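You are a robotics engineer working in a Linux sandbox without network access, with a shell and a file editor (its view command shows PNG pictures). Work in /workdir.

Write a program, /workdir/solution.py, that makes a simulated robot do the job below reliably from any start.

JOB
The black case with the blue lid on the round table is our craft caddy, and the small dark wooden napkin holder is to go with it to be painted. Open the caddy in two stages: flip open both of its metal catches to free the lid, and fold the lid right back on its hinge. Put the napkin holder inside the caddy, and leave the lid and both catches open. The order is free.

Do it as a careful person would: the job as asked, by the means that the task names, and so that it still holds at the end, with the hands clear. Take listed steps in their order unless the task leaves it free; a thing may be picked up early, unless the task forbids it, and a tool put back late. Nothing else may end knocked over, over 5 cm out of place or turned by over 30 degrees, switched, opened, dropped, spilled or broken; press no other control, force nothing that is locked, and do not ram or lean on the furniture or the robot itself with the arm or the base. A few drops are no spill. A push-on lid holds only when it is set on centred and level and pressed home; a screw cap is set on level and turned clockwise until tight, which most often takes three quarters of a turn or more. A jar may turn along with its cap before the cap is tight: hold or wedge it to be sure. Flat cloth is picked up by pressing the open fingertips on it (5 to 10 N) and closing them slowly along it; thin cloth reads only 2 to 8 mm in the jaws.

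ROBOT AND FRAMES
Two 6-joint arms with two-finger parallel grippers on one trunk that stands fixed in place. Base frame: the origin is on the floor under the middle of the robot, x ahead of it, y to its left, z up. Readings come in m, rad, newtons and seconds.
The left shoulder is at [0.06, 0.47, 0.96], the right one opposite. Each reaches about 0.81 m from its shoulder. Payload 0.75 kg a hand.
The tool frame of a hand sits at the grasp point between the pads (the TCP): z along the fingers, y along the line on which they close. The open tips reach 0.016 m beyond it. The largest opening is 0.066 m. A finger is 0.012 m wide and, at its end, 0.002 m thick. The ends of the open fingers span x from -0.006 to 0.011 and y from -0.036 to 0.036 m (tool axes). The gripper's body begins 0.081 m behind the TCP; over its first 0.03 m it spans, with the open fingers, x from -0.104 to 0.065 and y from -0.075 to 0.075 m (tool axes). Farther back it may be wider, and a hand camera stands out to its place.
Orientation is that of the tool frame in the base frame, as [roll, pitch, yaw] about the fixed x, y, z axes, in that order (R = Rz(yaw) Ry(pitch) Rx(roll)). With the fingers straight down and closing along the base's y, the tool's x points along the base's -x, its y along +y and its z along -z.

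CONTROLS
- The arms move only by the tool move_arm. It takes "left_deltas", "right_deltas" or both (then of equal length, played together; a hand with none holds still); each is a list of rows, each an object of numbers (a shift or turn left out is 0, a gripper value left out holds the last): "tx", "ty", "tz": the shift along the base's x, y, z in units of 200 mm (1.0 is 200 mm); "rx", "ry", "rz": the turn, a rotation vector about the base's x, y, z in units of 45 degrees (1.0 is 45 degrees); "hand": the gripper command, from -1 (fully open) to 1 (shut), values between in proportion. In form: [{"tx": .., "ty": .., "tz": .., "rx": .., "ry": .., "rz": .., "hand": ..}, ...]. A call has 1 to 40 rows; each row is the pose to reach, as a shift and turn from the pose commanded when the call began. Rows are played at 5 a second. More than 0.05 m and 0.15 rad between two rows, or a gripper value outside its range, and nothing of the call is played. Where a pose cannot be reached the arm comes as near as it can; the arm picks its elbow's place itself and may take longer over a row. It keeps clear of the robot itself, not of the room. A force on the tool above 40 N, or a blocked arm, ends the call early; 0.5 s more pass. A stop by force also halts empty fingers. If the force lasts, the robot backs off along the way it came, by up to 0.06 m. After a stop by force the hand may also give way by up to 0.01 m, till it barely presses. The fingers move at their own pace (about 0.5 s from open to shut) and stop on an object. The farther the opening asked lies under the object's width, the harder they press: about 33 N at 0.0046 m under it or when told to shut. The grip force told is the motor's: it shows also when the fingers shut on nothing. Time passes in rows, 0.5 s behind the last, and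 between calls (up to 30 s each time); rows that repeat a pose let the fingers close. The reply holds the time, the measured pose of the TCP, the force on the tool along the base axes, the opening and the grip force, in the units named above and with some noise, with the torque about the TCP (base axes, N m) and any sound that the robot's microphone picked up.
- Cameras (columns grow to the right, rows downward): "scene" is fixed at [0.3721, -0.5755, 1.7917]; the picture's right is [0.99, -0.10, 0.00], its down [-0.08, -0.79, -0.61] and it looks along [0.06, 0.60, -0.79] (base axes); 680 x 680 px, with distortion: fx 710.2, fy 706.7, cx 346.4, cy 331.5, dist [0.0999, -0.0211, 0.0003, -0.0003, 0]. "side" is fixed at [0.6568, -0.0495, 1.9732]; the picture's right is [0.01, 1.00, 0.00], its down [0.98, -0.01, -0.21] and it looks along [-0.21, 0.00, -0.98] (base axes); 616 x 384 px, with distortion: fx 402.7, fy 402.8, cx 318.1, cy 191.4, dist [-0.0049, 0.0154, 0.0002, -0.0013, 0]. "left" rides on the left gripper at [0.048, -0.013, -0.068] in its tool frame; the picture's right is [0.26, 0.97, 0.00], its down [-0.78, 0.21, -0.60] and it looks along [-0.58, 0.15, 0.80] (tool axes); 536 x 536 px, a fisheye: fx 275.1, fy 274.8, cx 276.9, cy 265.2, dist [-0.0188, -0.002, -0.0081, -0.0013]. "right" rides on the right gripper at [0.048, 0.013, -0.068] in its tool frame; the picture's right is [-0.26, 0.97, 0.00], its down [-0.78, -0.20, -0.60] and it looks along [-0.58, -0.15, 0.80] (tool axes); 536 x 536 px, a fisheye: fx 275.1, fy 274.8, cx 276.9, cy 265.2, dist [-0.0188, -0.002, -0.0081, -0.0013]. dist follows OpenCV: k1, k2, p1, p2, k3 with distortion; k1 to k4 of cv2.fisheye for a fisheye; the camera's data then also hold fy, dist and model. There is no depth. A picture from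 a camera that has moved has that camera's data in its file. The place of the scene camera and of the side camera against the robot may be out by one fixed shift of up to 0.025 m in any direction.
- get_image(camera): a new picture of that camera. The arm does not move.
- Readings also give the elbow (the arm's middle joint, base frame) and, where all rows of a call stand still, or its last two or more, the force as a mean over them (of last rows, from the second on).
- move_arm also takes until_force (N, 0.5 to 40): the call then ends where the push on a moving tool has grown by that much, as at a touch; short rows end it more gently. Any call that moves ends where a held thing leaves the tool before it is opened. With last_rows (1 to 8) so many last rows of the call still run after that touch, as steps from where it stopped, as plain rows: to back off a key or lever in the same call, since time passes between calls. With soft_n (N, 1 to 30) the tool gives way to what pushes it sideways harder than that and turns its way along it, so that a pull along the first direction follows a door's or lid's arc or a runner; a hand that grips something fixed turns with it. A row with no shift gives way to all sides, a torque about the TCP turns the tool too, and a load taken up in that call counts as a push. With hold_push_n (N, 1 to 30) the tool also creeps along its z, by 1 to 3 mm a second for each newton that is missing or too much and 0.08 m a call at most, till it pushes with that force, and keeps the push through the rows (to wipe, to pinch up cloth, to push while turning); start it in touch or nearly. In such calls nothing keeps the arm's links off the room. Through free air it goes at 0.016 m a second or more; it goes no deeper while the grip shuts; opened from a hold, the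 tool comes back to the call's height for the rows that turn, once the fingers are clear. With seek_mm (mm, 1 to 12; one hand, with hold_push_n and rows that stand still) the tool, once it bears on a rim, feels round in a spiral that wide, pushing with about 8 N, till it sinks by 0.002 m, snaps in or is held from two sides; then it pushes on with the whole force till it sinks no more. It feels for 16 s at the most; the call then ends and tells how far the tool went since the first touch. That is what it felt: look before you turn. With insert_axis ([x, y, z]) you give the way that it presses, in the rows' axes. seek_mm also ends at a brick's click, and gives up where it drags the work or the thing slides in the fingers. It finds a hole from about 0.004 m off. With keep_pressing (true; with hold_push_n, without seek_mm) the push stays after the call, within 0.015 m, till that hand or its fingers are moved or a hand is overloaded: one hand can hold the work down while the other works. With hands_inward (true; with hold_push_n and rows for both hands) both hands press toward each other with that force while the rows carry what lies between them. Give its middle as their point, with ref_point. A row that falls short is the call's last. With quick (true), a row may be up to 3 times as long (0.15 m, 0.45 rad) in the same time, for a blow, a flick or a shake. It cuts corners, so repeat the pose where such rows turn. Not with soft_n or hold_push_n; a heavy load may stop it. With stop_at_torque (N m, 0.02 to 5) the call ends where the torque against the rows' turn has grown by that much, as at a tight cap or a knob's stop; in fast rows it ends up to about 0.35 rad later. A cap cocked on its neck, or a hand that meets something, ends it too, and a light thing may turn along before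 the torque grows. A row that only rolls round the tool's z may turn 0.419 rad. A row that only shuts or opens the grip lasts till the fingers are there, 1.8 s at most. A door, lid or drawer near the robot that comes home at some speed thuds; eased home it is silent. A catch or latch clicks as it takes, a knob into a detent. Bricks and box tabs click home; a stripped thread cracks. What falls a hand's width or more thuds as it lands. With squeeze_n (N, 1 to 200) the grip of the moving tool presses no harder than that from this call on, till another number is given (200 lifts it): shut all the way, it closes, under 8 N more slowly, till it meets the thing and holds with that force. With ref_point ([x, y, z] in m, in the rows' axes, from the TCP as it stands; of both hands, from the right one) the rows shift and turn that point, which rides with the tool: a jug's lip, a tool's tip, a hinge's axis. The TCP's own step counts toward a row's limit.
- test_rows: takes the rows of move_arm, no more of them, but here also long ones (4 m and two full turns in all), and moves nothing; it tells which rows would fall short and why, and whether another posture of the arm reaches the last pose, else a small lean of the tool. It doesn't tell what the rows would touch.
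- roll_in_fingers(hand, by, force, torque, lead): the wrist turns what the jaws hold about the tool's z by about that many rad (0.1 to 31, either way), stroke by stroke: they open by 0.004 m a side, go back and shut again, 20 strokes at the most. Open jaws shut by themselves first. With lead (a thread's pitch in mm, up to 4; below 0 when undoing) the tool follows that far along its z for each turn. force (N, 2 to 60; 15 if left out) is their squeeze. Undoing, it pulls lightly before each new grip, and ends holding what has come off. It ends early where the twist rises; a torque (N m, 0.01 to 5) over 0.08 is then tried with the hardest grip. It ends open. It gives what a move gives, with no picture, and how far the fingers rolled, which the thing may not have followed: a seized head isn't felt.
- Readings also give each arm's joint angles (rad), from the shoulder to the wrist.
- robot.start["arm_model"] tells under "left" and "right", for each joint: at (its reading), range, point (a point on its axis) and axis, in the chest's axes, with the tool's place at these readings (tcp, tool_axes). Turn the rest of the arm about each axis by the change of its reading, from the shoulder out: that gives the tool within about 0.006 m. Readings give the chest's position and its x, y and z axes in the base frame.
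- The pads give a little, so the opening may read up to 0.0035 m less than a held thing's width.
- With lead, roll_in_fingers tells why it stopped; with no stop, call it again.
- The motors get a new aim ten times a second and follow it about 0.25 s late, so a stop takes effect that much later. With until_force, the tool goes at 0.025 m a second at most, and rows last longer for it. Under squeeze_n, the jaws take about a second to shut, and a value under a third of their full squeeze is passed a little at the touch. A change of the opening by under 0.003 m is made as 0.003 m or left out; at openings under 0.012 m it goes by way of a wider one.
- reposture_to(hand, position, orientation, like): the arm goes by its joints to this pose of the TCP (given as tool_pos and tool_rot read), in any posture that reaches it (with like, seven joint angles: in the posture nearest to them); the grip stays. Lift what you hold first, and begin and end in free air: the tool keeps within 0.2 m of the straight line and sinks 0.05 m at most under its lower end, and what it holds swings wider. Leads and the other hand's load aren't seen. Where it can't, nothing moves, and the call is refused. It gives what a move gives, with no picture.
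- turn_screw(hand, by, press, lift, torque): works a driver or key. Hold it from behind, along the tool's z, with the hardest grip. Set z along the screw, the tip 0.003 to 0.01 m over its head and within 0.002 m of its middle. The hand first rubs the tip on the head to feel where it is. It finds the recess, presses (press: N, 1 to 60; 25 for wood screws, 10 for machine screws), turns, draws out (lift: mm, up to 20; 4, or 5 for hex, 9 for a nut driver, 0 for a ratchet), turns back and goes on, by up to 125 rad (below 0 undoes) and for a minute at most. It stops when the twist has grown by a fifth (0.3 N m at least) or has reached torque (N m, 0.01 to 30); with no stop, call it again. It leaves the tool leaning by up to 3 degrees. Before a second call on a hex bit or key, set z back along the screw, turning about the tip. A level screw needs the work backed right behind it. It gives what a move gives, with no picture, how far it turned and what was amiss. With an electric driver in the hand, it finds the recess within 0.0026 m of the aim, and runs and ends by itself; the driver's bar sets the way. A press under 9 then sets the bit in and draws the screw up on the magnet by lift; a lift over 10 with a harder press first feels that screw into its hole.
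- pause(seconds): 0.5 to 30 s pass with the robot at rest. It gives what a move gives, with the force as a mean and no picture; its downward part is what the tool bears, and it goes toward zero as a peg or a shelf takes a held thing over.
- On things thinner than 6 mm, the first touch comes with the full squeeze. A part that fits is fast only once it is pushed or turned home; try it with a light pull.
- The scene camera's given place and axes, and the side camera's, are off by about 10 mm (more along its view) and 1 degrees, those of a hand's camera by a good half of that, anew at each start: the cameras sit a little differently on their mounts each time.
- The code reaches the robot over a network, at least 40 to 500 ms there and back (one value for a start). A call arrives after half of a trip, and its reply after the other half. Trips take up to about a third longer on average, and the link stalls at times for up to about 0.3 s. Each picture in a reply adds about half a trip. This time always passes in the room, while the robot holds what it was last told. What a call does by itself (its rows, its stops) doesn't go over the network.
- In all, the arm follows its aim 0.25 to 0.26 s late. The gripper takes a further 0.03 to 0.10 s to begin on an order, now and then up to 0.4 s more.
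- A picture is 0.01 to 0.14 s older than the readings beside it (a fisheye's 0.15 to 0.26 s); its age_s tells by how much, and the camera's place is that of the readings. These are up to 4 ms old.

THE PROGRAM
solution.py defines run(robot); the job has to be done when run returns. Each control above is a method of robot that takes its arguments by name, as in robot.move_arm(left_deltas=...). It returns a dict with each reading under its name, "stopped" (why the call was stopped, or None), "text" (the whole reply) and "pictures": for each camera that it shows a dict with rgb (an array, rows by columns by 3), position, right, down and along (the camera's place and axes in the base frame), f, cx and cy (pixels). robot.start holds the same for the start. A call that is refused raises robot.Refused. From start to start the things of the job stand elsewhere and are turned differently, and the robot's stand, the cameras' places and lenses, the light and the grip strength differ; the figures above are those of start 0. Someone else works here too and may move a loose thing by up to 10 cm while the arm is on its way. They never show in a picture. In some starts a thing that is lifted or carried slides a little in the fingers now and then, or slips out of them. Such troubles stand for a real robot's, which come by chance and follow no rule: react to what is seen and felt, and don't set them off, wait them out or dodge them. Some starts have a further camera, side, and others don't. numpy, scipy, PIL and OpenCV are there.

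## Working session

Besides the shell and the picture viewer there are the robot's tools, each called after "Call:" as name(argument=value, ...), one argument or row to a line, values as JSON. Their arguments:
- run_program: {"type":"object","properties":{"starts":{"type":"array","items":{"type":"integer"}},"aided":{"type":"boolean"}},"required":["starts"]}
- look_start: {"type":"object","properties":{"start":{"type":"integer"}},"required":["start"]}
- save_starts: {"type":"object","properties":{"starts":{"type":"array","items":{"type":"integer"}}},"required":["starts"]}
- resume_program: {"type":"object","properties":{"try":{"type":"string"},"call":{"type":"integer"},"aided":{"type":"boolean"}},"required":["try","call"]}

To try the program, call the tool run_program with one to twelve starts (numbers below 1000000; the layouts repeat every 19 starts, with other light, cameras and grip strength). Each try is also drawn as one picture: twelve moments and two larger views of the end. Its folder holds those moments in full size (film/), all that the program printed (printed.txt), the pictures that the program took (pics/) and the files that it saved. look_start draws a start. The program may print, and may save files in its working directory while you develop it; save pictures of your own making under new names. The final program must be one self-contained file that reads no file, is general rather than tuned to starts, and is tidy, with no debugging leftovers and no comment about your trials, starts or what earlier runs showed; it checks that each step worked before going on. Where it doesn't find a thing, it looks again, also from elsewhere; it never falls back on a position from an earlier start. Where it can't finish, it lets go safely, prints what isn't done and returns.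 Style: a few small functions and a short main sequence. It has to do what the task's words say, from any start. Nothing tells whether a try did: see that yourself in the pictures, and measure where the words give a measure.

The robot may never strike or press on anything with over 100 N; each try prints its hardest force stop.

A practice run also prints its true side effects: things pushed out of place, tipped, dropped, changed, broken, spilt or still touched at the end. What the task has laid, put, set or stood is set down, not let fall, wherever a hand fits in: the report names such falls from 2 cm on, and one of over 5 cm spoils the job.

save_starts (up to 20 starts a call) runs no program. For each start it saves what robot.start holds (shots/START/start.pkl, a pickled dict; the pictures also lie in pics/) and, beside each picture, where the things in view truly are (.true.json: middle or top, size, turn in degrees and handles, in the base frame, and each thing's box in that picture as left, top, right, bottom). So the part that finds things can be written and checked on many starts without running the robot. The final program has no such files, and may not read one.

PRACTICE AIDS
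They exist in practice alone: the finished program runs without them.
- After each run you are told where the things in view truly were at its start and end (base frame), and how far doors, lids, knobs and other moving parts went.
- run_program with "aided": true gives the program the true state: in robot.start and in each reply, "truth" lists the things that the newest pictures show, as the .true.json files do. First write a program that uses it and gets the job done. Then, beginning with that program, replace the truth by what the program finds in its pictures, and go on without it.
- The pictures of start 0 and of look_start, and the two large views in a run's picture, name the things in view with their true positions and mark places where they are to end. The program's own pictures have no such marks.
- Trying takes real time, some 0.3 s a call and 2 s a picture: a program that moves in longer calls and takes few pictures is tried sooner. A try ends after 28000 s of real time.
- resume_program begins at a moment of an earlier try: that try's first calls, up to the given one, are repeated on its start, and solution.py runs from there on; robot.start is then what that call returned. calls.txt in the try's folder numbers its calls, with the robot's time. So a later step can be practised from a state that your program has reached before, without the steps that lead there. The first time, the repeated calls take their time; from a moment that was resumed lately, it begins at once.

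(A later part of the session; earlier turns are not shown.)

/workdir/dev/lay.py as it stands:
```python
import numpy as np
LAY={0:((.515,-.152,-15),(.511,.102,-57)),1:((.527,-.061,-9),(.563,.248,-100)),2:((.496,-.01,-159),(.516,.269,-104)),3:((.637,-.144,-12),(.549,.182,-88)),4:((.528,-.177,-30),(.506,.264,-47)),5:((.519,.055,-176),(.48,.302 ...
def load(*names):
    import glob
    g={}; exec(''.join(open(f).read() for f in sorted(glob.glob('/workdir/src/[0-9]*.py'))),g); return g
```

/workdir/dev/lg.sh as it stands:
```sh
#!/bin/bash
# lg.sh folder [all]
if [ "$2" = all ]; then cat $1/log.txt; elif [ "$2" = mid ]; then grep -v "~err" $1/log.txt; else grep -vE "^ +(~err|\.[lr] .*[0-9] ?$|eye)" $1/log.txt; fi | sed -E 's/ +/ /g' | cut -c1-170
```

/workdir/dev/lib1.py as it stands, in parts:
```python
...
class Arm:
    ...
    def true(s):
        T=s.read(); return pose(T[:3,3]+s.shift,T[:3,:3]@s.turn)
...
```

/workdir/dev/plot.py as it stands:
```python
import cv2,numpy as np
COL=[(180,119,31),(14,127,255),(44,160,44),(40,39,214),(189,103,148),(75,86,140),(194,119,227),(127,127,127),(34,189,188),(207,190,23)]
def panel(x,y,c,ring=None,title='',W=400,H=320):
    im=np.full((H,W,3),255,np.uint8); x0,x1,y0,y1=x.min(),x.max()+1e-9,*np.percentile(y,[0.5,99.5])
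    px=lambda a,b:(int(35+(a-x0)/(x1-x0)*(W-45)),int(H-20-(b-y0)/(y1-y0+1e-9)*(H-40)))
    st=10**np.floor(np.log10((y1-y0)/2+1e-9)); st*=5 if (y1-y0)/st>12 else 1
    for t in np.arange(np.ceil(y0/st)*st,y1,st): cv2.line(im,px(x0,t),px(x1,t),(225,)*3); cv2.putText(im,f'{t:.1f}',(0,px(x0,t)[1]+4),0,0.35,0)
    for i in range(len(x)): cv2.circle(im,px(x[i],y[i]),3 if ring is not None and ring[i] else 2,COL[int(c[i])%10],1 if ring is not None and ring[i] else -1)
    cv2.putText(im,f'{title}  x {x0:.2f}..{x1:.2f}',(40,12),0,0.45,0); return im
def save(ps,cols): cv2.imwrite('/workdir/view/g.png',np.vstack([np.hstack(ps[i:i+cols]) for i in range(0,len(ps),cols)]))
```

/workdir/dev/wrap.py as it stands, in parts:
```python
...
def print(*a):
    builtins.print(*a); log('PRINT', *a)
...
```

View /workdir/start0/pics/000_scene.png

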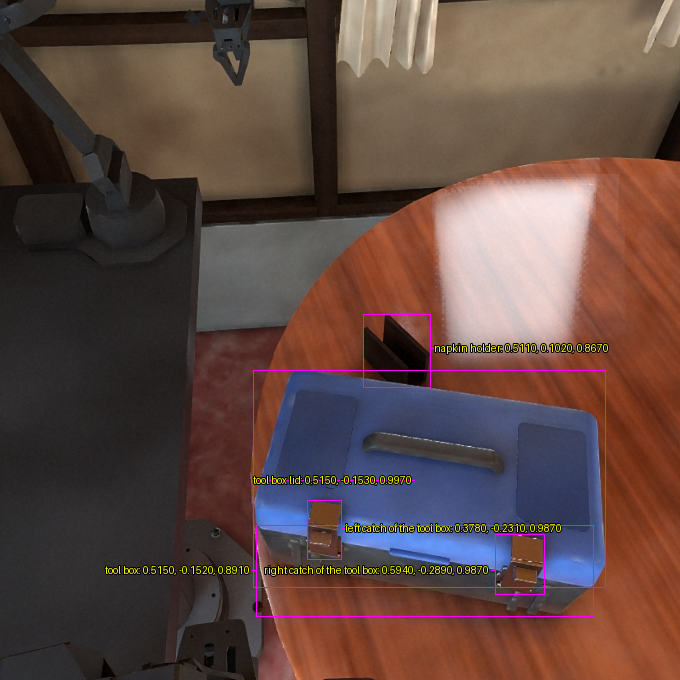

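```bash
cd /workdir && ls runs/020_start7 | head -50; dev/lg.sh runs/020_start7 mid | head -150; cat dev/r1.py; cat dev/s1.py; cat dev/v3.py
```

```text
calls.txt
film
film.png
log.txt
ov005_reg.jpg
ov006_hold.jpg
ov009_reg.jpg
ov019_reg.jpg
ov029_reg.jpg
ov033_reg.jpg
ov041_reg.jpg
ov044_reg.jpg
ov052_reg.jpg
ov054_reg.jpg
ov064_reg.jpg
ov070_reg.jpg
ov072_hold.jpg
ov074_reg.jpg
ov088_reg.jpg
ov103_hold.jpg
ov105_hold.jpg
ov111_grip_left.jpg
ov112_grip_right.jpg
ov113_grip_scene.jpg
ov125_grip_left.jpg
ov126_grip_right.jpg
ov127_grip_scene.jpg
ov136_reg.jpg
pics
printed.txt
reg.pkl
sag.pkl
solution.py
 eye left [-2.1 -5. 4.5]
 eye right [ 1.6 1.9 -1.7]
 route l legs 1 gap min 74 ends 74 75
 .l #3 n11 tip[ 232 -803 457] F[ 2 1 -6] w66.0 d0.521 
 route r legs 1 gap min 98 ends 172 98
 .r #4 n21 tip[ 63 17 312] F[-15 -4 -8] w66.0 d0.522 
 register r #5 m0.81 off[6.8 9.2 9.6] tw[-3. -0.3 1.5]
 holder m0.77 (0.580,0.132,23) z0.830 TRUE -0 -0 -0 too[0.619, -0.299, 0.891]-170.0/0 nap[0.569, 0.132, 0.867]-155.0/0
 track m0.85 (0.622,-0.299,-171) away 0 TRUE -0 -0 -0 too[0.619, -0.299, 0.891]-170.0/0 nap[0.569, 0.132, 0.867]-155.0/0
== slide_caddy #7
 route r legs 1 gap min 59 ends 96 62
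 .r #8 n21 tip[ 38 -2 256] F[-7 -3 1] w66.0 d0.534 
 register r #9 m0.85 off[-4.4 7. 6.2] tw[ 0.3 -2.6 1.5]
 .r #10 n3 tip[ 15 2 215] F[-13 -2 -1] w50.0 d0.543 
 .r #11 n5 tip[ -5 1 184] F[-20 -5 -2] w50.0 d0.546 
 .r #12 n3 tip[ -5 -1 184] F[-18 -6 -1] w21.8 d0.546 
 .r #13 n17 tip[101 57 184] F[18 8 5] w21.8 d0.446 
 .r #14 n3 tip[101 57 184] F[5 1 4] w49.7 d0.446 
 .r #15 n4 tip[132 65 234] F[ 1 1 -9] w49.8 d0.453 
 track m0.71 (0.530,-0.375,-171) away 119 TRUE -0 -0 -0 too[0.528, -0.377, 0.891]-170.0/0 nap[0.569, 0.132, 0.867]-155.0/0
== release_catch #16 -0.112 0
 plan a catch right cost 2.0 z [-0.55 -0.07 -0.83] d0.547
 route r legs 2 gap min 47 ends 47 69
 .r #17 n13 tip[ -2 -28 265] F[-14 -5 -9] w49.8 d0.491 
 .r #18 n29 tip[ -83 -102 256] F[-17 -6 -6] w65.8 d0.542 
 register r #19 m0.70 off[16.9 3.4 4.1] tw[ 0.8 -1.4 1.7]
 .r #20 n4 tip[-114 -69 194] F[1 2 7] w0.0 d0.518 
 .r #21 n2 tip[-116 -69 190] F[-7 -3 2] w0.0 d0.518 
 .r #22 n2 tip[-118 -71 191] F[-2 -2 3] w0.0 d0.518 
 .r #23 n2 tip[-118 -73 191] F[-10 -5 -4] w0.0 d0.518 
 .r #24 n5 tip[-120 -74 182] F[ 5 2 18] w0.0 d0.507 
 .r #25 n9 tip[-122 -85 187] F[-1 4 10] w52.8 d0.506 
 .r #26 n7 tip[ -87 -102 267] F[ 1 -1 -8] w54.7 d0.530 
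 .r #27 n3 tip[ -87 -102 267] F[3 1 3] w65.7 d0.530 
 track m0.63 (0.531,-0.376,-172) away 120 TRUE 21 -0 -0 too[0.529, -0.378, 0.891]-171.0/0 nap[0.569, 0.132, 0.867]-155.0/0
 register r #29 m0.69 off[15.8 4.1 5.4] tw[ 0.6 -0.5 1.6]
 catches [22.0, 0.0] TRUE 21 -0 -0 too[0.529, -0.378, 0.891]-171.0/0 nap[0.569, 0.132, 0.867]-155.0/0
== fold_catch #29 -0.112
 plan a catch right cost 2.1 z [-0.59 0.22 -0.78] d0.571
 route r legs 1 gap min 59 ends 73 73
 .r #30 n31 tip[ -78 -139 266] F[-16 -14 -10] w65.7 d0.548 
 .r #31 n2 tip[ -78 -138 263] F[2 0 5] w65.7 d0.548 
 .r #32 n2 tip[ -77 -135 255] F[-6 -3 -1] w65.7 d0.547 
 register r #33 m0.70 off[-4.7 13.2 5.3] tw[ 0.6 -1.9 1.3]
 .r #34 n5 tip[-110 -81 195] F[-20 -8 -4] w0.0 d0.550 
 .r #35 n2 tip[-113 -82 198] F[-12 -7 -2] w0.0 d0.552 
 .r #36 n2 tip[-113 -84 198] F[-20 -11 -6] w0.0 d0.552 
 .r #37 n28 tip[-111 -165 107] F[ 6 5 20] w0.0 d0.541 
 .r #38 n9 tip[ -77 -137 253] F[ 1 2 -8] w0.0 d0.564 
 .r #39 n3 tip[ -76 -138 253] F[-7 -5 -4] w66.0 d0.564 
 track m0.70 (0.531,-0.376,-171) away 119 TRUE 95 -0 -0 too[0.529, -0.377, 0.891]-171.0/0 nap[0.569, 0.132, 0.867]-155.0/0
 register r #41 m0.66 off[-7.9 9.9 6.1] tw[ 0.4 -2.8 1.6]
 catches [22.0, 0.0] TRUE 95 -0 -0 too[0.529, -0.377, 0.891]-171.0/0 nap[0.569, 0.132, 0.867]-155.0/0
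 track m0.75 (0.531,-0.376,-171) away 119 TRUE 95 -0 -0 too[0.529, -0.377, 0.891]-171.0/0 nap[0.569, 0.132, 0.867]-155.0/0
== release_catch #42 0.112 0
 plan a catch right cost 0.0 z [ 0. -0.19 -0.98] d0.508
 route r legs 1 gap min 68 ends 78 77
 .r #43 n11 tip[119 -93 264] F[17 7 6] w66.0 d0.514 
 register r #44 m0.90 off[0.6 8.4 4.8] tw[ 0.4 -2.6 2. ]
 .r #45 n4 tip[119 -75 194] F[16 5 5] w0.0 d0.463 
 .r #46 n2 tip[119 -75 193] F[17 5 4] w0.0 d0.462 
 .r #47 n4 tip[119 -74 186] F[ 6 -1 38] w0.0 d0.451 
 > stopped in row 7 (right hand): the force on the tool passed its limit at 45 N (the readings are from after the stop); the commanded pose is now the measured one
 .r #48 n9 tip[120 -94 192] F[-5 1 1] w46.7 d0.452 stopped in row 7 (right hand): the force on the tool passed its limit at 45 N (the readings are from after the stop); t
 .r #49 n5 tip[115 -92 267] F[-14 -6 -11] w54.8 d0.511 
 .r #50 n3 tip[116 -93 267] F[-14 -5 -10] w65.8 d0.511 
 track m0.73 (0.532,-0.378,-171) away 120 TRUE 95 24 -0 too[0.53, -0.38, 0.891]-170.0/0 nap[0.569, 0.132, 0.867]-155.0/0
 register r #52 m0.89 off[-0.3 8.3 4.2] tw[ 0.3 -2.6 1.9]
 catches [95.0, 22.0] TRUE 95 24 -0 too[0.53, -0.38, 0.891]-170.0/0 nap[0.569, 0.132, 0.867]-155.0/0
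== fold_catch #52 0.112
 plan a catch right cost 0.2 z [ 0. 0.14 -0.99] d0.539
 route r legs 1 gap min 81 ends 81 84
 .r #53 n11 tip[ 109 -129 268] F[-15 -11 -10] w65.8 d0.542 
 register r #54 m0.74 off[-0.5 12.8 2.7] tw[ 0.1 -2.3 2. ]
 .r #55 n4 tip[114 -84 195] F[16 9 5] w0.0 d0.482 
 .r #56 n2 tip[114 -84 195] F[ 6 3 -1] w0.0 d0.482 
 .r #57 n2 tip[114 -84 195] F[ 0 0 -6] w0.0 d0.482 
 .r #58 n2 tip[113 -83 197] F[-5 -3 -8] w0.0 d0.483 
 > stopped in row 20 (right hand): the force on the tool passed its limit at 48 N (the readings are from after the stop); the commanded pose is now the measured one
 .r #59 n28 tip[ 111 -125 184] F[-9 -5 -4] w0.0 d0.481 stopped in row 20 (right hand): the force on the tool passed its limit at 48 N (the readings are from after the sto
 > stopped in row 5 (right hand): the force on the tool passed its limit at 45 N (the readings are from after the stop); the commanded pose is now the measured one
 .r #60 n13 tip[ 110 -127 184] F[-8 -4 -4] w0.0 d0.483 stopped in row 5 (right hand): the force on the tool passed its limit at 45 N (the readings are from after the stop
PRINT Setback: the right arm is blocked.
 track m0.73 (0.513,-0.342,178) away 120 TRUE 95 24 -0 too[0.511, -0.344, 0.891]179.0/0 nap[0.569, 0.132, 0.867]-155.0/0
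== fold_catch #61 0.112
 plan a catch right cost 0.4 z [-0.21 0.14 -0.97] d0.538
 route r legs 1 gap min 6 ends 6 82
 .r #62 n5 tip[ 112 -100 218] F[-13 -10 -8] w0.0 d0.510 
 .r #63 n7 tip[ 123 -136 266] F[-12 -13 -11] w66.0 d0.539 
 register r #64 m0.70 off[-0.8 15.1 3.4] tw[-0.6 -2. 2. ]
 .r #65 n4 tip[113 -84 196] F[14 13 5] w0.0 d0.477 
 .r #66 n28 tip[ 114 -166 105] F[ 1 2 24] w0.0 d0.474 
 .r #67 n9 tip[ 123 -131 266] F[ 0 1 -9] w0.0 d0.536 
 .r #68 n3 tip[ 123 -132 266] F[-2 -2 -2] w65.7 d0.536 
 track m0.75 (0.513,-0.339,177) away 118 TRUE 95 95 -0 too[0.511, -0.34, 0.891]178.0/0 nap[0.569, 0.132, 0.867]-155.0/0
 register r #70 m0.76 off[-1.8 13.8 3.2] tw[-0.7 -2.2 1.7]
 catches [95.0, 22.0] TRUE 95 95 -0 too[0.511, -0.34, 0.891]178.0/0 nap[0.569, 0.132, 0.867]-155.0/0
== open_lid #70 0
 track m0.76 (0.513,-0.339,177) away 118 TRUE 95 95 -0 too[0.511, -0.34, 0.891]178.0/0 nap[0.569, 0.132, 0.867]-155.0/0
 holder m0.78 (0.580,0.132,23) z0.830 TRUE 95 95 -0 too[0.511, -0.34, 0.891]178.0/0 nap[0.569, 0.132, 0.867]-155.0/0
== slide_caddy #72
 route r legs 2 gap min 57 ends 90 61
 .r #73 n21 tip[ 42 10 250] F[14 6 7] w65.7 d0.445 
 register r #74 m0.76 off[-4. 7.7 7.1] tw[-0.1 -2.6 1.2]
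 .r #75 n3 tip[ 17 4 214] F[0 1 7] w49.7 d0.440 
 .r #76 n2 tip[ 17 4 213] F[-6 -1 2] w49.7 d0.441 
 .r #77 n2 tip[ 16 4 213] F[-7 -1 0] w49.7 d0.440 
 .r #78 n2 tip[ 16 4 213] F[-10 -4 -4] w49.7 d0.440 
 .r #79 n5 tip[ -4 -1 189] F[-14 -2 5] w49.7 d0.441 
 .r #80 n3 tip[ -6 -3 187] F[-11 -3 3] w22.2 d0.442 
 .r #81 n16 tip[-109 -62 187] F[-24 -9 -6] w22.2 d0.544 
 .r #82 n3 tip[-107 -68 189] F[0 3 0] w49.4 d0.544 
 .r #83 n4 tip[-77 -59 235] F[22 7 4] w50.0 d0.540 
 track m0.77 (0.617,-0.289,177) away 7 TRUE 95 95 -0 too[0.614, -0.289, 0.891]178.0/0 nap[0.569, 0.132, 0.867]-155.0/0
 plan the lid right cost 0.5 z [-0.53 -0. -0.85] d0.545
 route r legs 1 gap min 41 ends 41 62
 .r #85 n5 tip[ 28 -5 250] F[-8 -4 -8] w50.0 d0.547 
 .r #86 n7 tip[ 36 -3 261] F[-11 -5 -9] w66.0 d0.552 
 .r #87 n2 tip[ 38 -1 262] F[-4 -3 -4] w66.0 d0.553 
 register r #88 m0.73 off[-3.3 7.3 6.6] tw[-0.4 -2.5 1.8]
== swing_by_handle #88
 .r #89 n3 tip[ 18 1 209] F[0 1 7] w50.0 d0.547 
 .r #90 n2 tip[ 17 2 209] F[-20 -8 -8] w50.0 d0.547 
 .r #91 n2 tip[ 15 1 212] F[-8 -2 -2] w50.0 d0.548 
 .r #92 n2 tip[ 15 1 212] F[-15 -7 -9] w50.0 d0.548 
 .r #93 n5 tip[ -7 -3 193] F[-19 -7 -6] w50.0 d0.552 
 .r #94 n3 tip[ -8 -2 194] F[-25 -9 -2] w21.8 d0.553 
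 .r #95 n22 tip[ -7 192 219] F[-9 2 3] w20.6 d0.530 
 .r #96 n3 tip[ -7 191 215] F[ 7 -6 5] w49.4 d0.529 
 .r #97 n3 tip[ 13 234 224] F[-13 9 -3] w49.6 d0.530 
 route r legs 3 gap min 30 ends 30 184
 .r #98 n5 tip[ 12 260 234] F[-17 13 -2] w49.6 d0.543 
 .r #99 n37 tip[330 197 463] F[ 6 -3 15] w65.6 d0.525 
 lid 105.0 TRUE 95 95 105 too[0.61, -0.294, 0.891]178.0/0 nap[0.569, 0.132, 0.867]-155.0/0
 track m0.73 (0.614,-0.294,177) away 12 TRUE 95 95 105 too[0.61, -0.294, 0.891]178.0/0 nap[0.569, 0.132, 0.867]-155.0/0
 track m0.73 (0.614,-0.294,177) away 12 TRUE 95 95 105 too[0.61, -0.294, 0.891]178.0/0 nap[0.569, 0.132, 0.867]-155.0/0
 holder m0.80 (0.580,0.132,23) z0.830 TRUE 95 95 105 too[0.61, -0.294, 0.891]178.0/0 nap[0.569, 0.132, 0.867]-155.0/0
== pick_holder #103
 pick (np.float64(9.71206411335698), 'left', np.int64(42)) [75. 1. 0.]
 route l legs 1 gap min 53 ends 84 53
 .l #104 n21 tip[ 131 -408 113] F[-13 17 -1] w66.0 d0.540 
 holder m0.89 (0.569,0.134,24) z0.829 TRUE 95 95 105 too[0.61, -0.294, 0.891]178.0/0 nap[0.569, 0.132, 0.867]-155.0/0
 .l #106 n7 tip[ 133 -411 58] F[ 1 -1 4] w40.0 d0.497 
 .l #107 n2 tip[ 134 -413 60] F[ 3 -3 3] w40.0 d0.497 
 .l #108 n2 tip[ 134 -414 60] F[0 2 3] w40.0 d0.497 
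 .l #109 n2 tip[ 134 -414 60] F[-6 12 3] w40.0 d0.497 
 .l #110 n5 tip[ 83 -437 58] F[-12 14 6] w40.0 d0.509 
 .l #111 n3 tip[ 82 -437 58] F[-13 14 6] w6.4 d0.509 
 gripped 6.4 TRUE 95 95 105 too[0.61, -0.294, 0.891]178.0/0 nap[0.569, 0.132, 0.867]-155.0/0
 .l #115 n3 tip[ 83 -438 92] F[-1 0 -9] w6.4 d0.509 
from lay import *; globals().update(load()); import pickle,glob,sys
from scipy.optimize import least_squares
np.set_printoptions(precision=1,suppress=True,linewidth=200)
for f in sorted(glob.glob(f'/workdir/runs/{sys.argv[1]}_*/reg.pkl')):
    R=pickle.load(open(f,'rb'))
    for side in SHOULDER:
        D=[r for r in R if r['side']==side]
        if len(D)<7: continue
        Q=np.array([joints(side,r['reading'])[0] for r in D]); Tr=np.array([r['reading'] for r in D])
        Tt=np.array([shift([*r['truth']['centre'][:2],TABLE])@spin(UP,float(r['truth']['yaw']))@inv(r['caddy'])@r['tool'] for r in D])
        def diff(A): return np.hstack([1000*(A-Tt)[:,:3,3],np.degrees(Rotation.from_matrix(A[:,:3,:3]@inv(Tt)[:,:3,:3]).as_rotvec())])
        def m0(x): return shift(x[:3]/1000)@Tr@pose(x[6:9]/1000,Rotation.from_rotvec(np.radians(x[3:6])))
        def m1(x): return links(side,Q+x[:6])[1]@pose(x[6:9]/1000,Rotation.from_rotvec(np.radians(x[9:12])))
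        def m2(x):
            s=np.zeros_like(Q); s[:,4]=x[12]*norm(Tr[:,:2,2],axis=1); s[:,1]=x[13]*norm(Tr[:,:2,3]-SHOULDER[side][:2],axis=1)
            return links(side,Q+x[:6]+s)[1]@pose(x[6:9]/1000,Rotation.from_rotvec(np.radians(x[9:12])))
        print(f[-22:-8],side,len(D),'raw',np.sqrt((diff(Tr)**2).mean(0)))
        for m,n,p in ((m0,9,[.1]*3+[.1]*3+[.3]*3),(m1,12,[.2]*6+[.3]*3+[.7]*3)):
            s=least_squares(lambda x:np.r_[(diff(m(x))/[2,2,2,.5,.5,.7]).ravel(),x*p],np.zeros(n),loss='soft_l1')
            print('   ',m.__name__,s.x,'res',1.48*np.median(abs(diff(m(s.x))),0))
print(R[0]['q'])
from lay import *; globals().update(load()); import pickle,glob
np.set_printoptions(precision=2,suppress=True,linewidth=200)
from plot import *
D=[]
for n,f in enumerate(sorted(glob.glob('/workdir/runs/02[0]_*/sag.pkl')+glob.glob('/workdir/runs/015_start0/sag.pkl'))):
    last={}
    for side,who,qa,qr,qg,way,bias,ld in pickle.load(open(f,'rb')):
        if side in last and who=='settle': D.append((n,side=='left',*qa,*qr,*(qr-last[side]),*way,ld))
        last[side]=qr
D=np.array(D); qa,qr,dq,way=D[:,2:8],D[:,8:14],D[:,14:20],D[:,20:26]; e=qr-qa
s1=np.sin(np.radians(qr[:,1])); s2=np.sin(np.radians(qr[:,1]+qr[:,2])); out=UPPER_ARM*s1+FOREARM*s2
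T=np.array([links('left',q)[1] for q in qr]); rad=np.stack([np.cos(np.radians(qr[:,0])),np.sin(np.radians(qr[:,0]))],1); hz=(T[:,:2,2]*rad).sum(1)
X=[qr[:,0],out+0.1*hz,0.3*s2+0.1*hz,qr[:,3],norm(T[:,:2,2],axis=1),qr[:,5]]
ps=[]
for j in range(6):
    big=abs(dq[:,j])>0.6
    ps+=[panel(X[j][big],e[big,j],D[big,0],way[big,j]>0,f'j{j} big; ring=way+'),panel(np.clip(dq[:,j],-2,2),e[:,j],D[:,0],way[:,j]>0,'vs last change')]
save(ps,4)
from lay import *; globals().update(load()); import pickle,sys
np.set_printoptions(precision=1,suppress=True)
ims=[]
class Rb: pass
for s in range(19):
    r=Rb(); r.start=pickle.load(open(f'/workdir/shots/{s}/start.pkl','rb')); o=f'{s:2}'
    for side in SHOULDER:
        a=Arm(r,side); p=Picture(r.start['pictures'][side]); nominal=inv(p.pose)@a.reading()
        res=[]
        for mode in (0,1):
            if mode: p.channels['dark']=-60*np.log(np.asarray(p.lens['rgb'],np.float32).max(-1)+12)
            eye=a.find_eye(p); X,N,off,ok=p.offsets('dark',placed(eye,finger_shape(a.width())),3)
            res.append(f"{1000*(apply(eye,TIP)-apply(nominal,TIP))} m{np.mean(ok&(abs(off)<1.3)):.2f}")
            if mode==0 and s in (7,9) and side=='right':
                im=np.ascontiguousarray(np.asarray(p.lens['rgb'])[...,::-1])
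                for y,x,e,g in zip(*p.pixels(X),off,ok): cv2.circle(im,(int(round(x)),int(round(y))),1,(0,255,0) if g and abs(e)<1.3 else (0,0,255),-1)
                ims.append(im)
        o+=f' {side[0]} '+' '.join(res)
    print(' '.join(o.split()))
cv2.imwrite('/workdir/view/g.png',np.hstack(ims))
```

```bash
cd /workdir/dev && cat lay.py; OMP_NUM_THREADS=1 python v3.py; ls ../runs/020_start7/film ../runs/020_start7/pics | tail -30
```

```text
import numpy as np
LAY={0:((.515,-.152,-15),(.511,.102,-57)),1:((.527,-.061,-9),(.563,.248,-100)),2:((.496,-.01,-159),(.516,.269,-104)),3:((.637,-.144,-12),(.549,.182,-88)),4:((.528,-.177,-30),(.506,.264,-47)),5:((.519,.055,-176),(.48,.302,37)),6:((.649,-.195,-41),(.544,.286,60)),7:((.619,-.299,-170),(.569,.132,-155)),8:((.641,-.141,-115),(.617,.196,-10)),9:((.505,-.287,166),(.528,.26,-69)),10:((.558,-.055,2),(.529,.391,-44)),11:((.522,-.105,-136),(.541,.234,-49)),12:((.5,-.016,-101),(.484,.289,15)),13:((.539,.019,-56),(.569,.329,118)),14:((.492,.087,7),(.573,.325,-168)),15:((.638,-.226,-87),(.423,.143,110)),16:((.494,-.163,-178),(.548,.33,4)),17:((.589,.017,-172),(.491,.253,178)),18:((.612,-.103,-138),(.475,.3,103))}
def load(*names):
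    import glob
    g={}; exec(''.join(open(f).read() for f in sorted(glob.glob('/workdir/src/[0-9]*.py'))),g); return g
0 l [-1.4 3.3 -6. ] m0.93 [-1.4 3.3 -6. ] m0.93 r [-2. 3.5 -7.4] m0.81 [-2. 3.4 -7.3] m0.82
1 l [-5.6 -2.8 -0.1] m0.85 [-5.6 -2.8 -0.1] m0.85 r [-1.5 2.3 -2.7] m0.97 [-1.5 2.2 -2.6] m0.96
2 l [-3.1 -2.2 3.9] m0.85 [-3.1 -2.2 3.9] m0.85 r [ 0.6 -0.4 -2.9] m0.93 [ 0.5 -0.6 -2.8] m0.93
3 l [ 0.3 -2.1 11.7] m0.74 [ 0.3 -2.2 11.8] m0.73 r [ 5.6 -8.7 -12.1] m0.77 [ 5.6 -8.9 -11.9] m0.79
4 l [ 3. -2. 1.] m0.89 [ 3. -2. 1.] m0.88 r [ 0.5 -2.5 5.1] m0.79 [ 0.5 -2.7 5.3] m0.80
5 l [-1.4 -1.8 -3.4] m0.72 [-1.3 -1.8 -3.4] m0.72 r [7.1 5.3 0.8] m0.98 [7.1 5.1 0.9] m0.98
6 l [ 1.6 -5.1 -3.1] m0.73 [ 1.6 -5.1 -3.1] m0.73 r [-4.1 -2.3 2.6] m0.88 [-4.1 -2.5 2.9] m0.87
7 l [-2.1 -5. 4.4] m0.74 [-2.1 -5. 4.5] m0.73 r [ 1.7 1.9 -1.7] m0.64 [-0.1 0.9 5.2] m0.68
8 l [-2.2 -2.6 4. ] m0.85 [-2.2 -2.6 4. ] m0.85 r [-1.1 1.1 1.5] m0.82 [-1.1 0.9 1.6] m0.83
9 l [ 0.6 -4.1 12.2] m0.81 [ 0.6 -4.2 12.3] m0.81 r [ 6.9 2.7 -13.8] m0.67 [ 4.8 -0.8 -3.6] m0.82
10 l [-3.2 2.8 3.3] m0.83 [-3.2 2.8 3.3] m0.83 r [0.6 4.5 9.1] m0.95 [0.5 4.1 9.4] m0.96
11 l [-1.9 -1. 3.2] m0.85 [-1.8 -1. 3.2] m0.85 r [-2. 0.4 0.1] m0.97 [-2.1 0.2 0.3] m0.95
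12 l [3.1 3. 2.6] m0.80 [3.1 3. 2.7] m0.80 r [ 6.1 2.3 -0. ] m0.98 [6. 2.1 0.3] m0.93
13 l [-4.9 -0.6 -1.4] m0.73 [-4.9 -0.7 -1.3] m0.72 r [ 3.8 1.7 17.4] m0.98 [ 3.7 1.4 17.8] m0.98
14 l [-1.8 -1.4 0.4] m0.68 [-1.9 -1.5 0.6] m0.67 r [-3. 2.3 0.4] m0.97 [-3. 2.2 0.6] m0.98
15 l [-0.2 -5.4 -2.6] m0.74 [-0.2 -5.4 -2.6] m0.74 r [ 0. 7. -6.3] m0.64 [-1.9 6.3 0.3] m0.78
16 l [-5.6 -4. 2.9] m0.77 [-5.5 -4. 2.8] m0.77 r [ 1.7 3.2 10.5] m0.96 [ 1.7 3.1 10.6] m0.96
17 l [ -3.3 -5.9 -10.3] m0.62 [ -3.3 -5.9 -10.3] m0.62 r [-0.1 0.9 -4.2] m0.98 [-0.1 0.8 -4.1] m0.98
18 l [-5.3 -2.9 1.4] m0.81 [-5.3 -2.9 1.4] m0.81 r [-0.4 0.7 2.5] m0.94 [-0.4 0.6 2.6] m0.94
091_right.json
091_right.png
102_scene.json
102_scene.png
106_right.json
106_right.png
121_scene.json
121_scene.png
122_scene.json
122_scene.png
123_scene.json
123_scene.png
124_scene.json
124_scene.png
126_left.json
126_left.png
134_left.json
134_left.png
135_right.json
135_right.png
136_scene.json
136_scene.png
150_left.json
150_left.png
151_right.json
151_right.png
152_scene.json
152_scene.png
161_right.json
161_right.png
```

View /workdir/runs/020_start7/film.png

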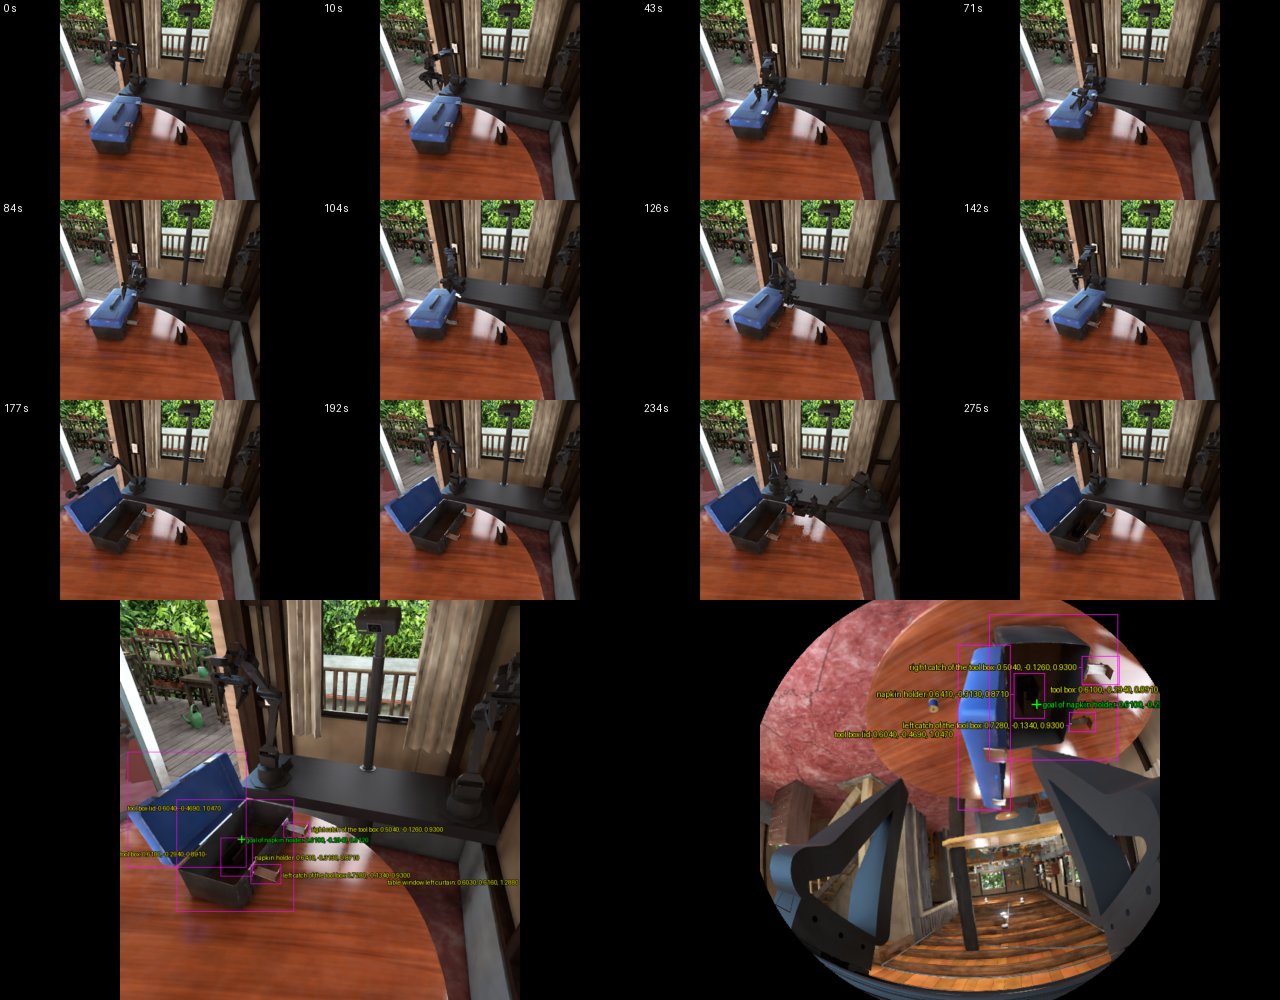

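```bash
cd /workdir/dev && cat > q1.py <<'E'
from lay import *; import json,glob
for s in range(19):
    d={}
    for f in sorted(glob.glob(f'/workdir/shots/{s}/pics/*.true.json')):
        t=json.load(open(f)); t=t if isinstance(t,list) else t.get('things',t)
        for x in t: d.setdefault(x['name'],[x,[]])[1].append(f.split('_')[-1][:2])
    print(s,LAY[s][0],[(k[:22],v[0].get('centre',v[0].get('top')),v[1]) for k,v in d.items() if not any(w in k for w in('tool box','napkin','curtain'))])
print(d.keys(), [v[0] for k,v in d.items() if 'reel' in k or 'table' in k])
E
python q1.py; cat x2.py | head -40; cat p4.py
```

```text
0 (0.515, -0.152, -15) [('blue reel of thread', [0.5, -0.522, 0.85], ['le', 'ri', 'sc', 'si'])]
1 (0.527, -0.061, -9) []
2 (0.496, -0.01, -159) [('blue reel of thread', [0.5, -0.378, 0.85], ['le', 'ri', 'sc', 'si'])]
3 (0.637, -0.144, -12) []
4 (0.528, -0.177, -30) [('blue reel of thread', [0.457, -0.4, 0.85], ['le', 'ri', 'sc', 'si'])]
5 (0.519, 0.055, -176) [('blue reel of thread', [0.464, -0.4, 0.85], ['le', 'ri', 'sc', 'si'])]
6 (0.649, -0.195, -41) [('blue reel of thread', [0.55, -0.484, 0.85], ['le', 'ri', 'sc', 'si'])]
7 (0.619, -0.299, -170) []
8 (0.641, -0.141, -115) [('blue reel of thread', [0.55, -0.471, 0.85], ['le', 'ri', 'sc', 'si'])]
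9 (0.505, -0.287, 166) [('blue reel of thread', [0.546, -0.5, 0.85], ['le', 'ri', 'sc', 'si'])]
10 (0.558, -0.055, 2) [('blue reel of thread', [0.468, -0.3, 0.85], ['le', 'ri', 'sc', 'si'])]
11 (0.522, -0.105, -136) [('blue reel of thread', [0.5, -0.469, 0.85], ['le', 'ri', 'sc', 'si'])]
12 (0.5, -0.016, -101) [('blue reel of thread', [0.461, -0.4, 0.85], ['le', 'ri', 'sc', 'si'])]
13 (0.539, 0.019, -56) [('blue reel of thread', [0.5, -0.325, 0.85], ['le', 'ri', 'sc', 'si'])]
14 (0.492, 0.087, 7) [('blue reel of thread', [0.5, -0.369, 0.85], ['le', 'ri', 'sc', 'si'])]
15 (0.638, -0.226, -87) [('blue reel of thread', [0.5, -0.564, 0.85], ['le', 'ri', 'sc', 'si'])]
16 (0.494, -0.163, -178) [('blue reel of thread', [0.5, -0.415, 0.85], ['le', 'ri', 'sc', 'si'])]
17 (0.589, 0.017, -172) [('blue reel of thread', [0.5, -0.429, 0.85], ['le', 'ri', 'sc', 'si'])]
18 (0.612, -0.103, -138) [('blue reel of thread', [0.5, -0.429, 0.85], ['le', 'ri', 'sc', 'si'])]
dict_keys(['left catch of the tool box', 'right catch of the tool box', 'tool box lid', 'napkin holder', 'tool box', 'blue reel of thread']) [{'name': 'blue reel of thread', 'centre': [0.5, -0.429, 0.85], 'size': [0.03, 0.029, 0.04], 'yaw': 90.0, 'tilt': 0, 'foot_top_z': [0.83, 0.87]}]

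def open_catches(table, attempt):
    side = 'right'
    for roll in (0, 180):
      for tilt in (11, 4):
        for lean in (0, 24, 32, 38, 44, 50):
            R = spin(U, -float(tilt)) @ spin(V, float(lean)) @ DOWN @ spin(UP, float(roll))
            P = apply(R, CLOSED_TIP); x, y, low = P[P[:, 2].argmin()]
            on = table.caddy @ shift([0.14 - x, -0.04 - y, LID_TOP - low]) @ R
            near = shift(0.02 * UP) @ on
            gap = distance(apply(on, hand_points(0.03, 0.03)), table.blocks()).min()
            if strain(side, on[None]) > 99: log('skip', roll, tilt, lean); continue
            arm = table.bring(side, shift(0.05 * UP) @ on, WIDE if lean == 0 else 0)
            if lean == 0: table.register(arm)
            arm.settle([near], 0, within=0.004)
            arm.move([shift(-0.015 * UP) @ on], step=0.01)
            a = apply(inv(table.caddy) @ arm.tool(), TIP); f = arm.reply[side + '_ft_force'][2]
            arm.grip(0.03, rows=4)
            b = apply(inv(table.caddy) @ arm.tool(), TIP)
            log('RES', roll, tilt, lean, f'gap {1000*gap:.0f} z {1000*(a[2]-apply(inv(table.caddy) @ on, TIP)[2]):.1f} fz {f:.0f}', 1000 * (b - a))
            arm.move([shift(0.04 * UP) @ on])
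        table.track(touched=True)
    raise SystemExit
def run(robot):
    try: _run(_Robot(robot))
    except SystemExit: pass
from lay import *; globals().update(load()); import json,glob
from multiprocessing import Pool
P=lambda t:shift([t[0],t[1],TABLE])@spin(UP,float(t[2]))
def reel(s):
    for f in glob.glob(f'/workdir/shots/{s}/**/*.true.json',recursive=True):
        d=json.load(open(f))
        for x in (d if isinstance(d,list) else d.get('things',d)):
            if 'reel' in x['name']: return np.array(x['centre'])
def one(s):
    b,h=LAY[s]; c,h=P(b),P(h); shut={u:0 for u in CATCHES}; r=reel(s); out=f'{s:2} reel {None if r is None else r[:2]}'
    ways=[(p-c[:3,3])*[1,1,0] for p in SHOULDER.values()]; ways=[w/norm(w) for w in ways]
    ways=[ways[0],(ways[0]-U)/norm(ways[0]-U),-U,(ways[1]-U)/norm(ways[1]-U),ways[1],(ways[1]-V)/norm(ways[1]-V)]
    for d in np.arange(0,0.2,0.02):
        res=[]
        for k,w in enumerate(ways):
            t=shift(d*w)@c
            cost=[[f(t,shut,u,h) for f in (plan_release,plan_fold)] for u in CATCHES]
            near=apply(t,BODY[0].points)[:,0].min()
            if near>0.225: res.append((max(p.cost for q in cost for p in q),k,near,[f'{p.cost:.1f}{p.side[0]}' for q in cost for p in q],t))
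        if not res: break
        m=min(res,key=lambda x:x[0])
        if m[0]<5.5:
            blk=[(m[4],(-0.2,-0.18,0),(0.2,0.104,0.2))]
            return out+f' slide {d:.2f} way {m[1]} near {m[2]:.3f} {m[3]} holder gap {distance(apply(h,HOLDER[2].points),blk).min():.3f}'+('' if r is None else f' reel gap {distance(r[None],blk)[0]:.3f}')
    return out+' none '+str(m[:4])
print('\n'.join(Pool(2).map(one,LAY)))
```

```bash
cd /workdir && cat dev/mont.py; ls runs/020_start18/*grip*; python dev/mont.py view/a.png 3 440 runs/020_start7/ov111_grip_left.jpg runs/020_start7/ov125_grip_left.jpg runs/020_start7/ov126_grip_right.jpg runs/020_start7/ov136_reg.jpg $(ls runs/020_start18/*grip_left* | tail -1) $(ls runs/020_start18/*grip_right* | tail -1)
```

```text
import sys
from PIL import Image, ImageDraw
out,cols,size=sys.argv[1],int(sys.argv[2]),int(sys.argv[3]); fs=sys.argv[4:]
rows=(len(fs)+cols-1)//cols
W=Image.new('RGB',(cols*size,rows*size))
for i,f in enumerate(fs):
    im=Image.open(f).convert('RGB'); k=size/max(im.size); im=im.resize((int(im.width*k),int(im.height*k)),Image.BICUBIC)
    ImageDraw.Draw(im).text((3,3),'/'.join(f.split('/')[-3::2]),fill='yellow'); W.paste(im,(size*(i%cols),size*(i//cols)))
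W.save(out)
runs/020_start18/ov150_grip_left.jpg
runs/020_start18/ov151_grip_right.jpg
runs/020_start18/ov152_grip_scene.jpg
runs/020_start18/ov162_grip_left.jpg
runs/020_start18/ov163_grip_right.jpg
runs/020_start18/ov164_grip_scene.jpg
```

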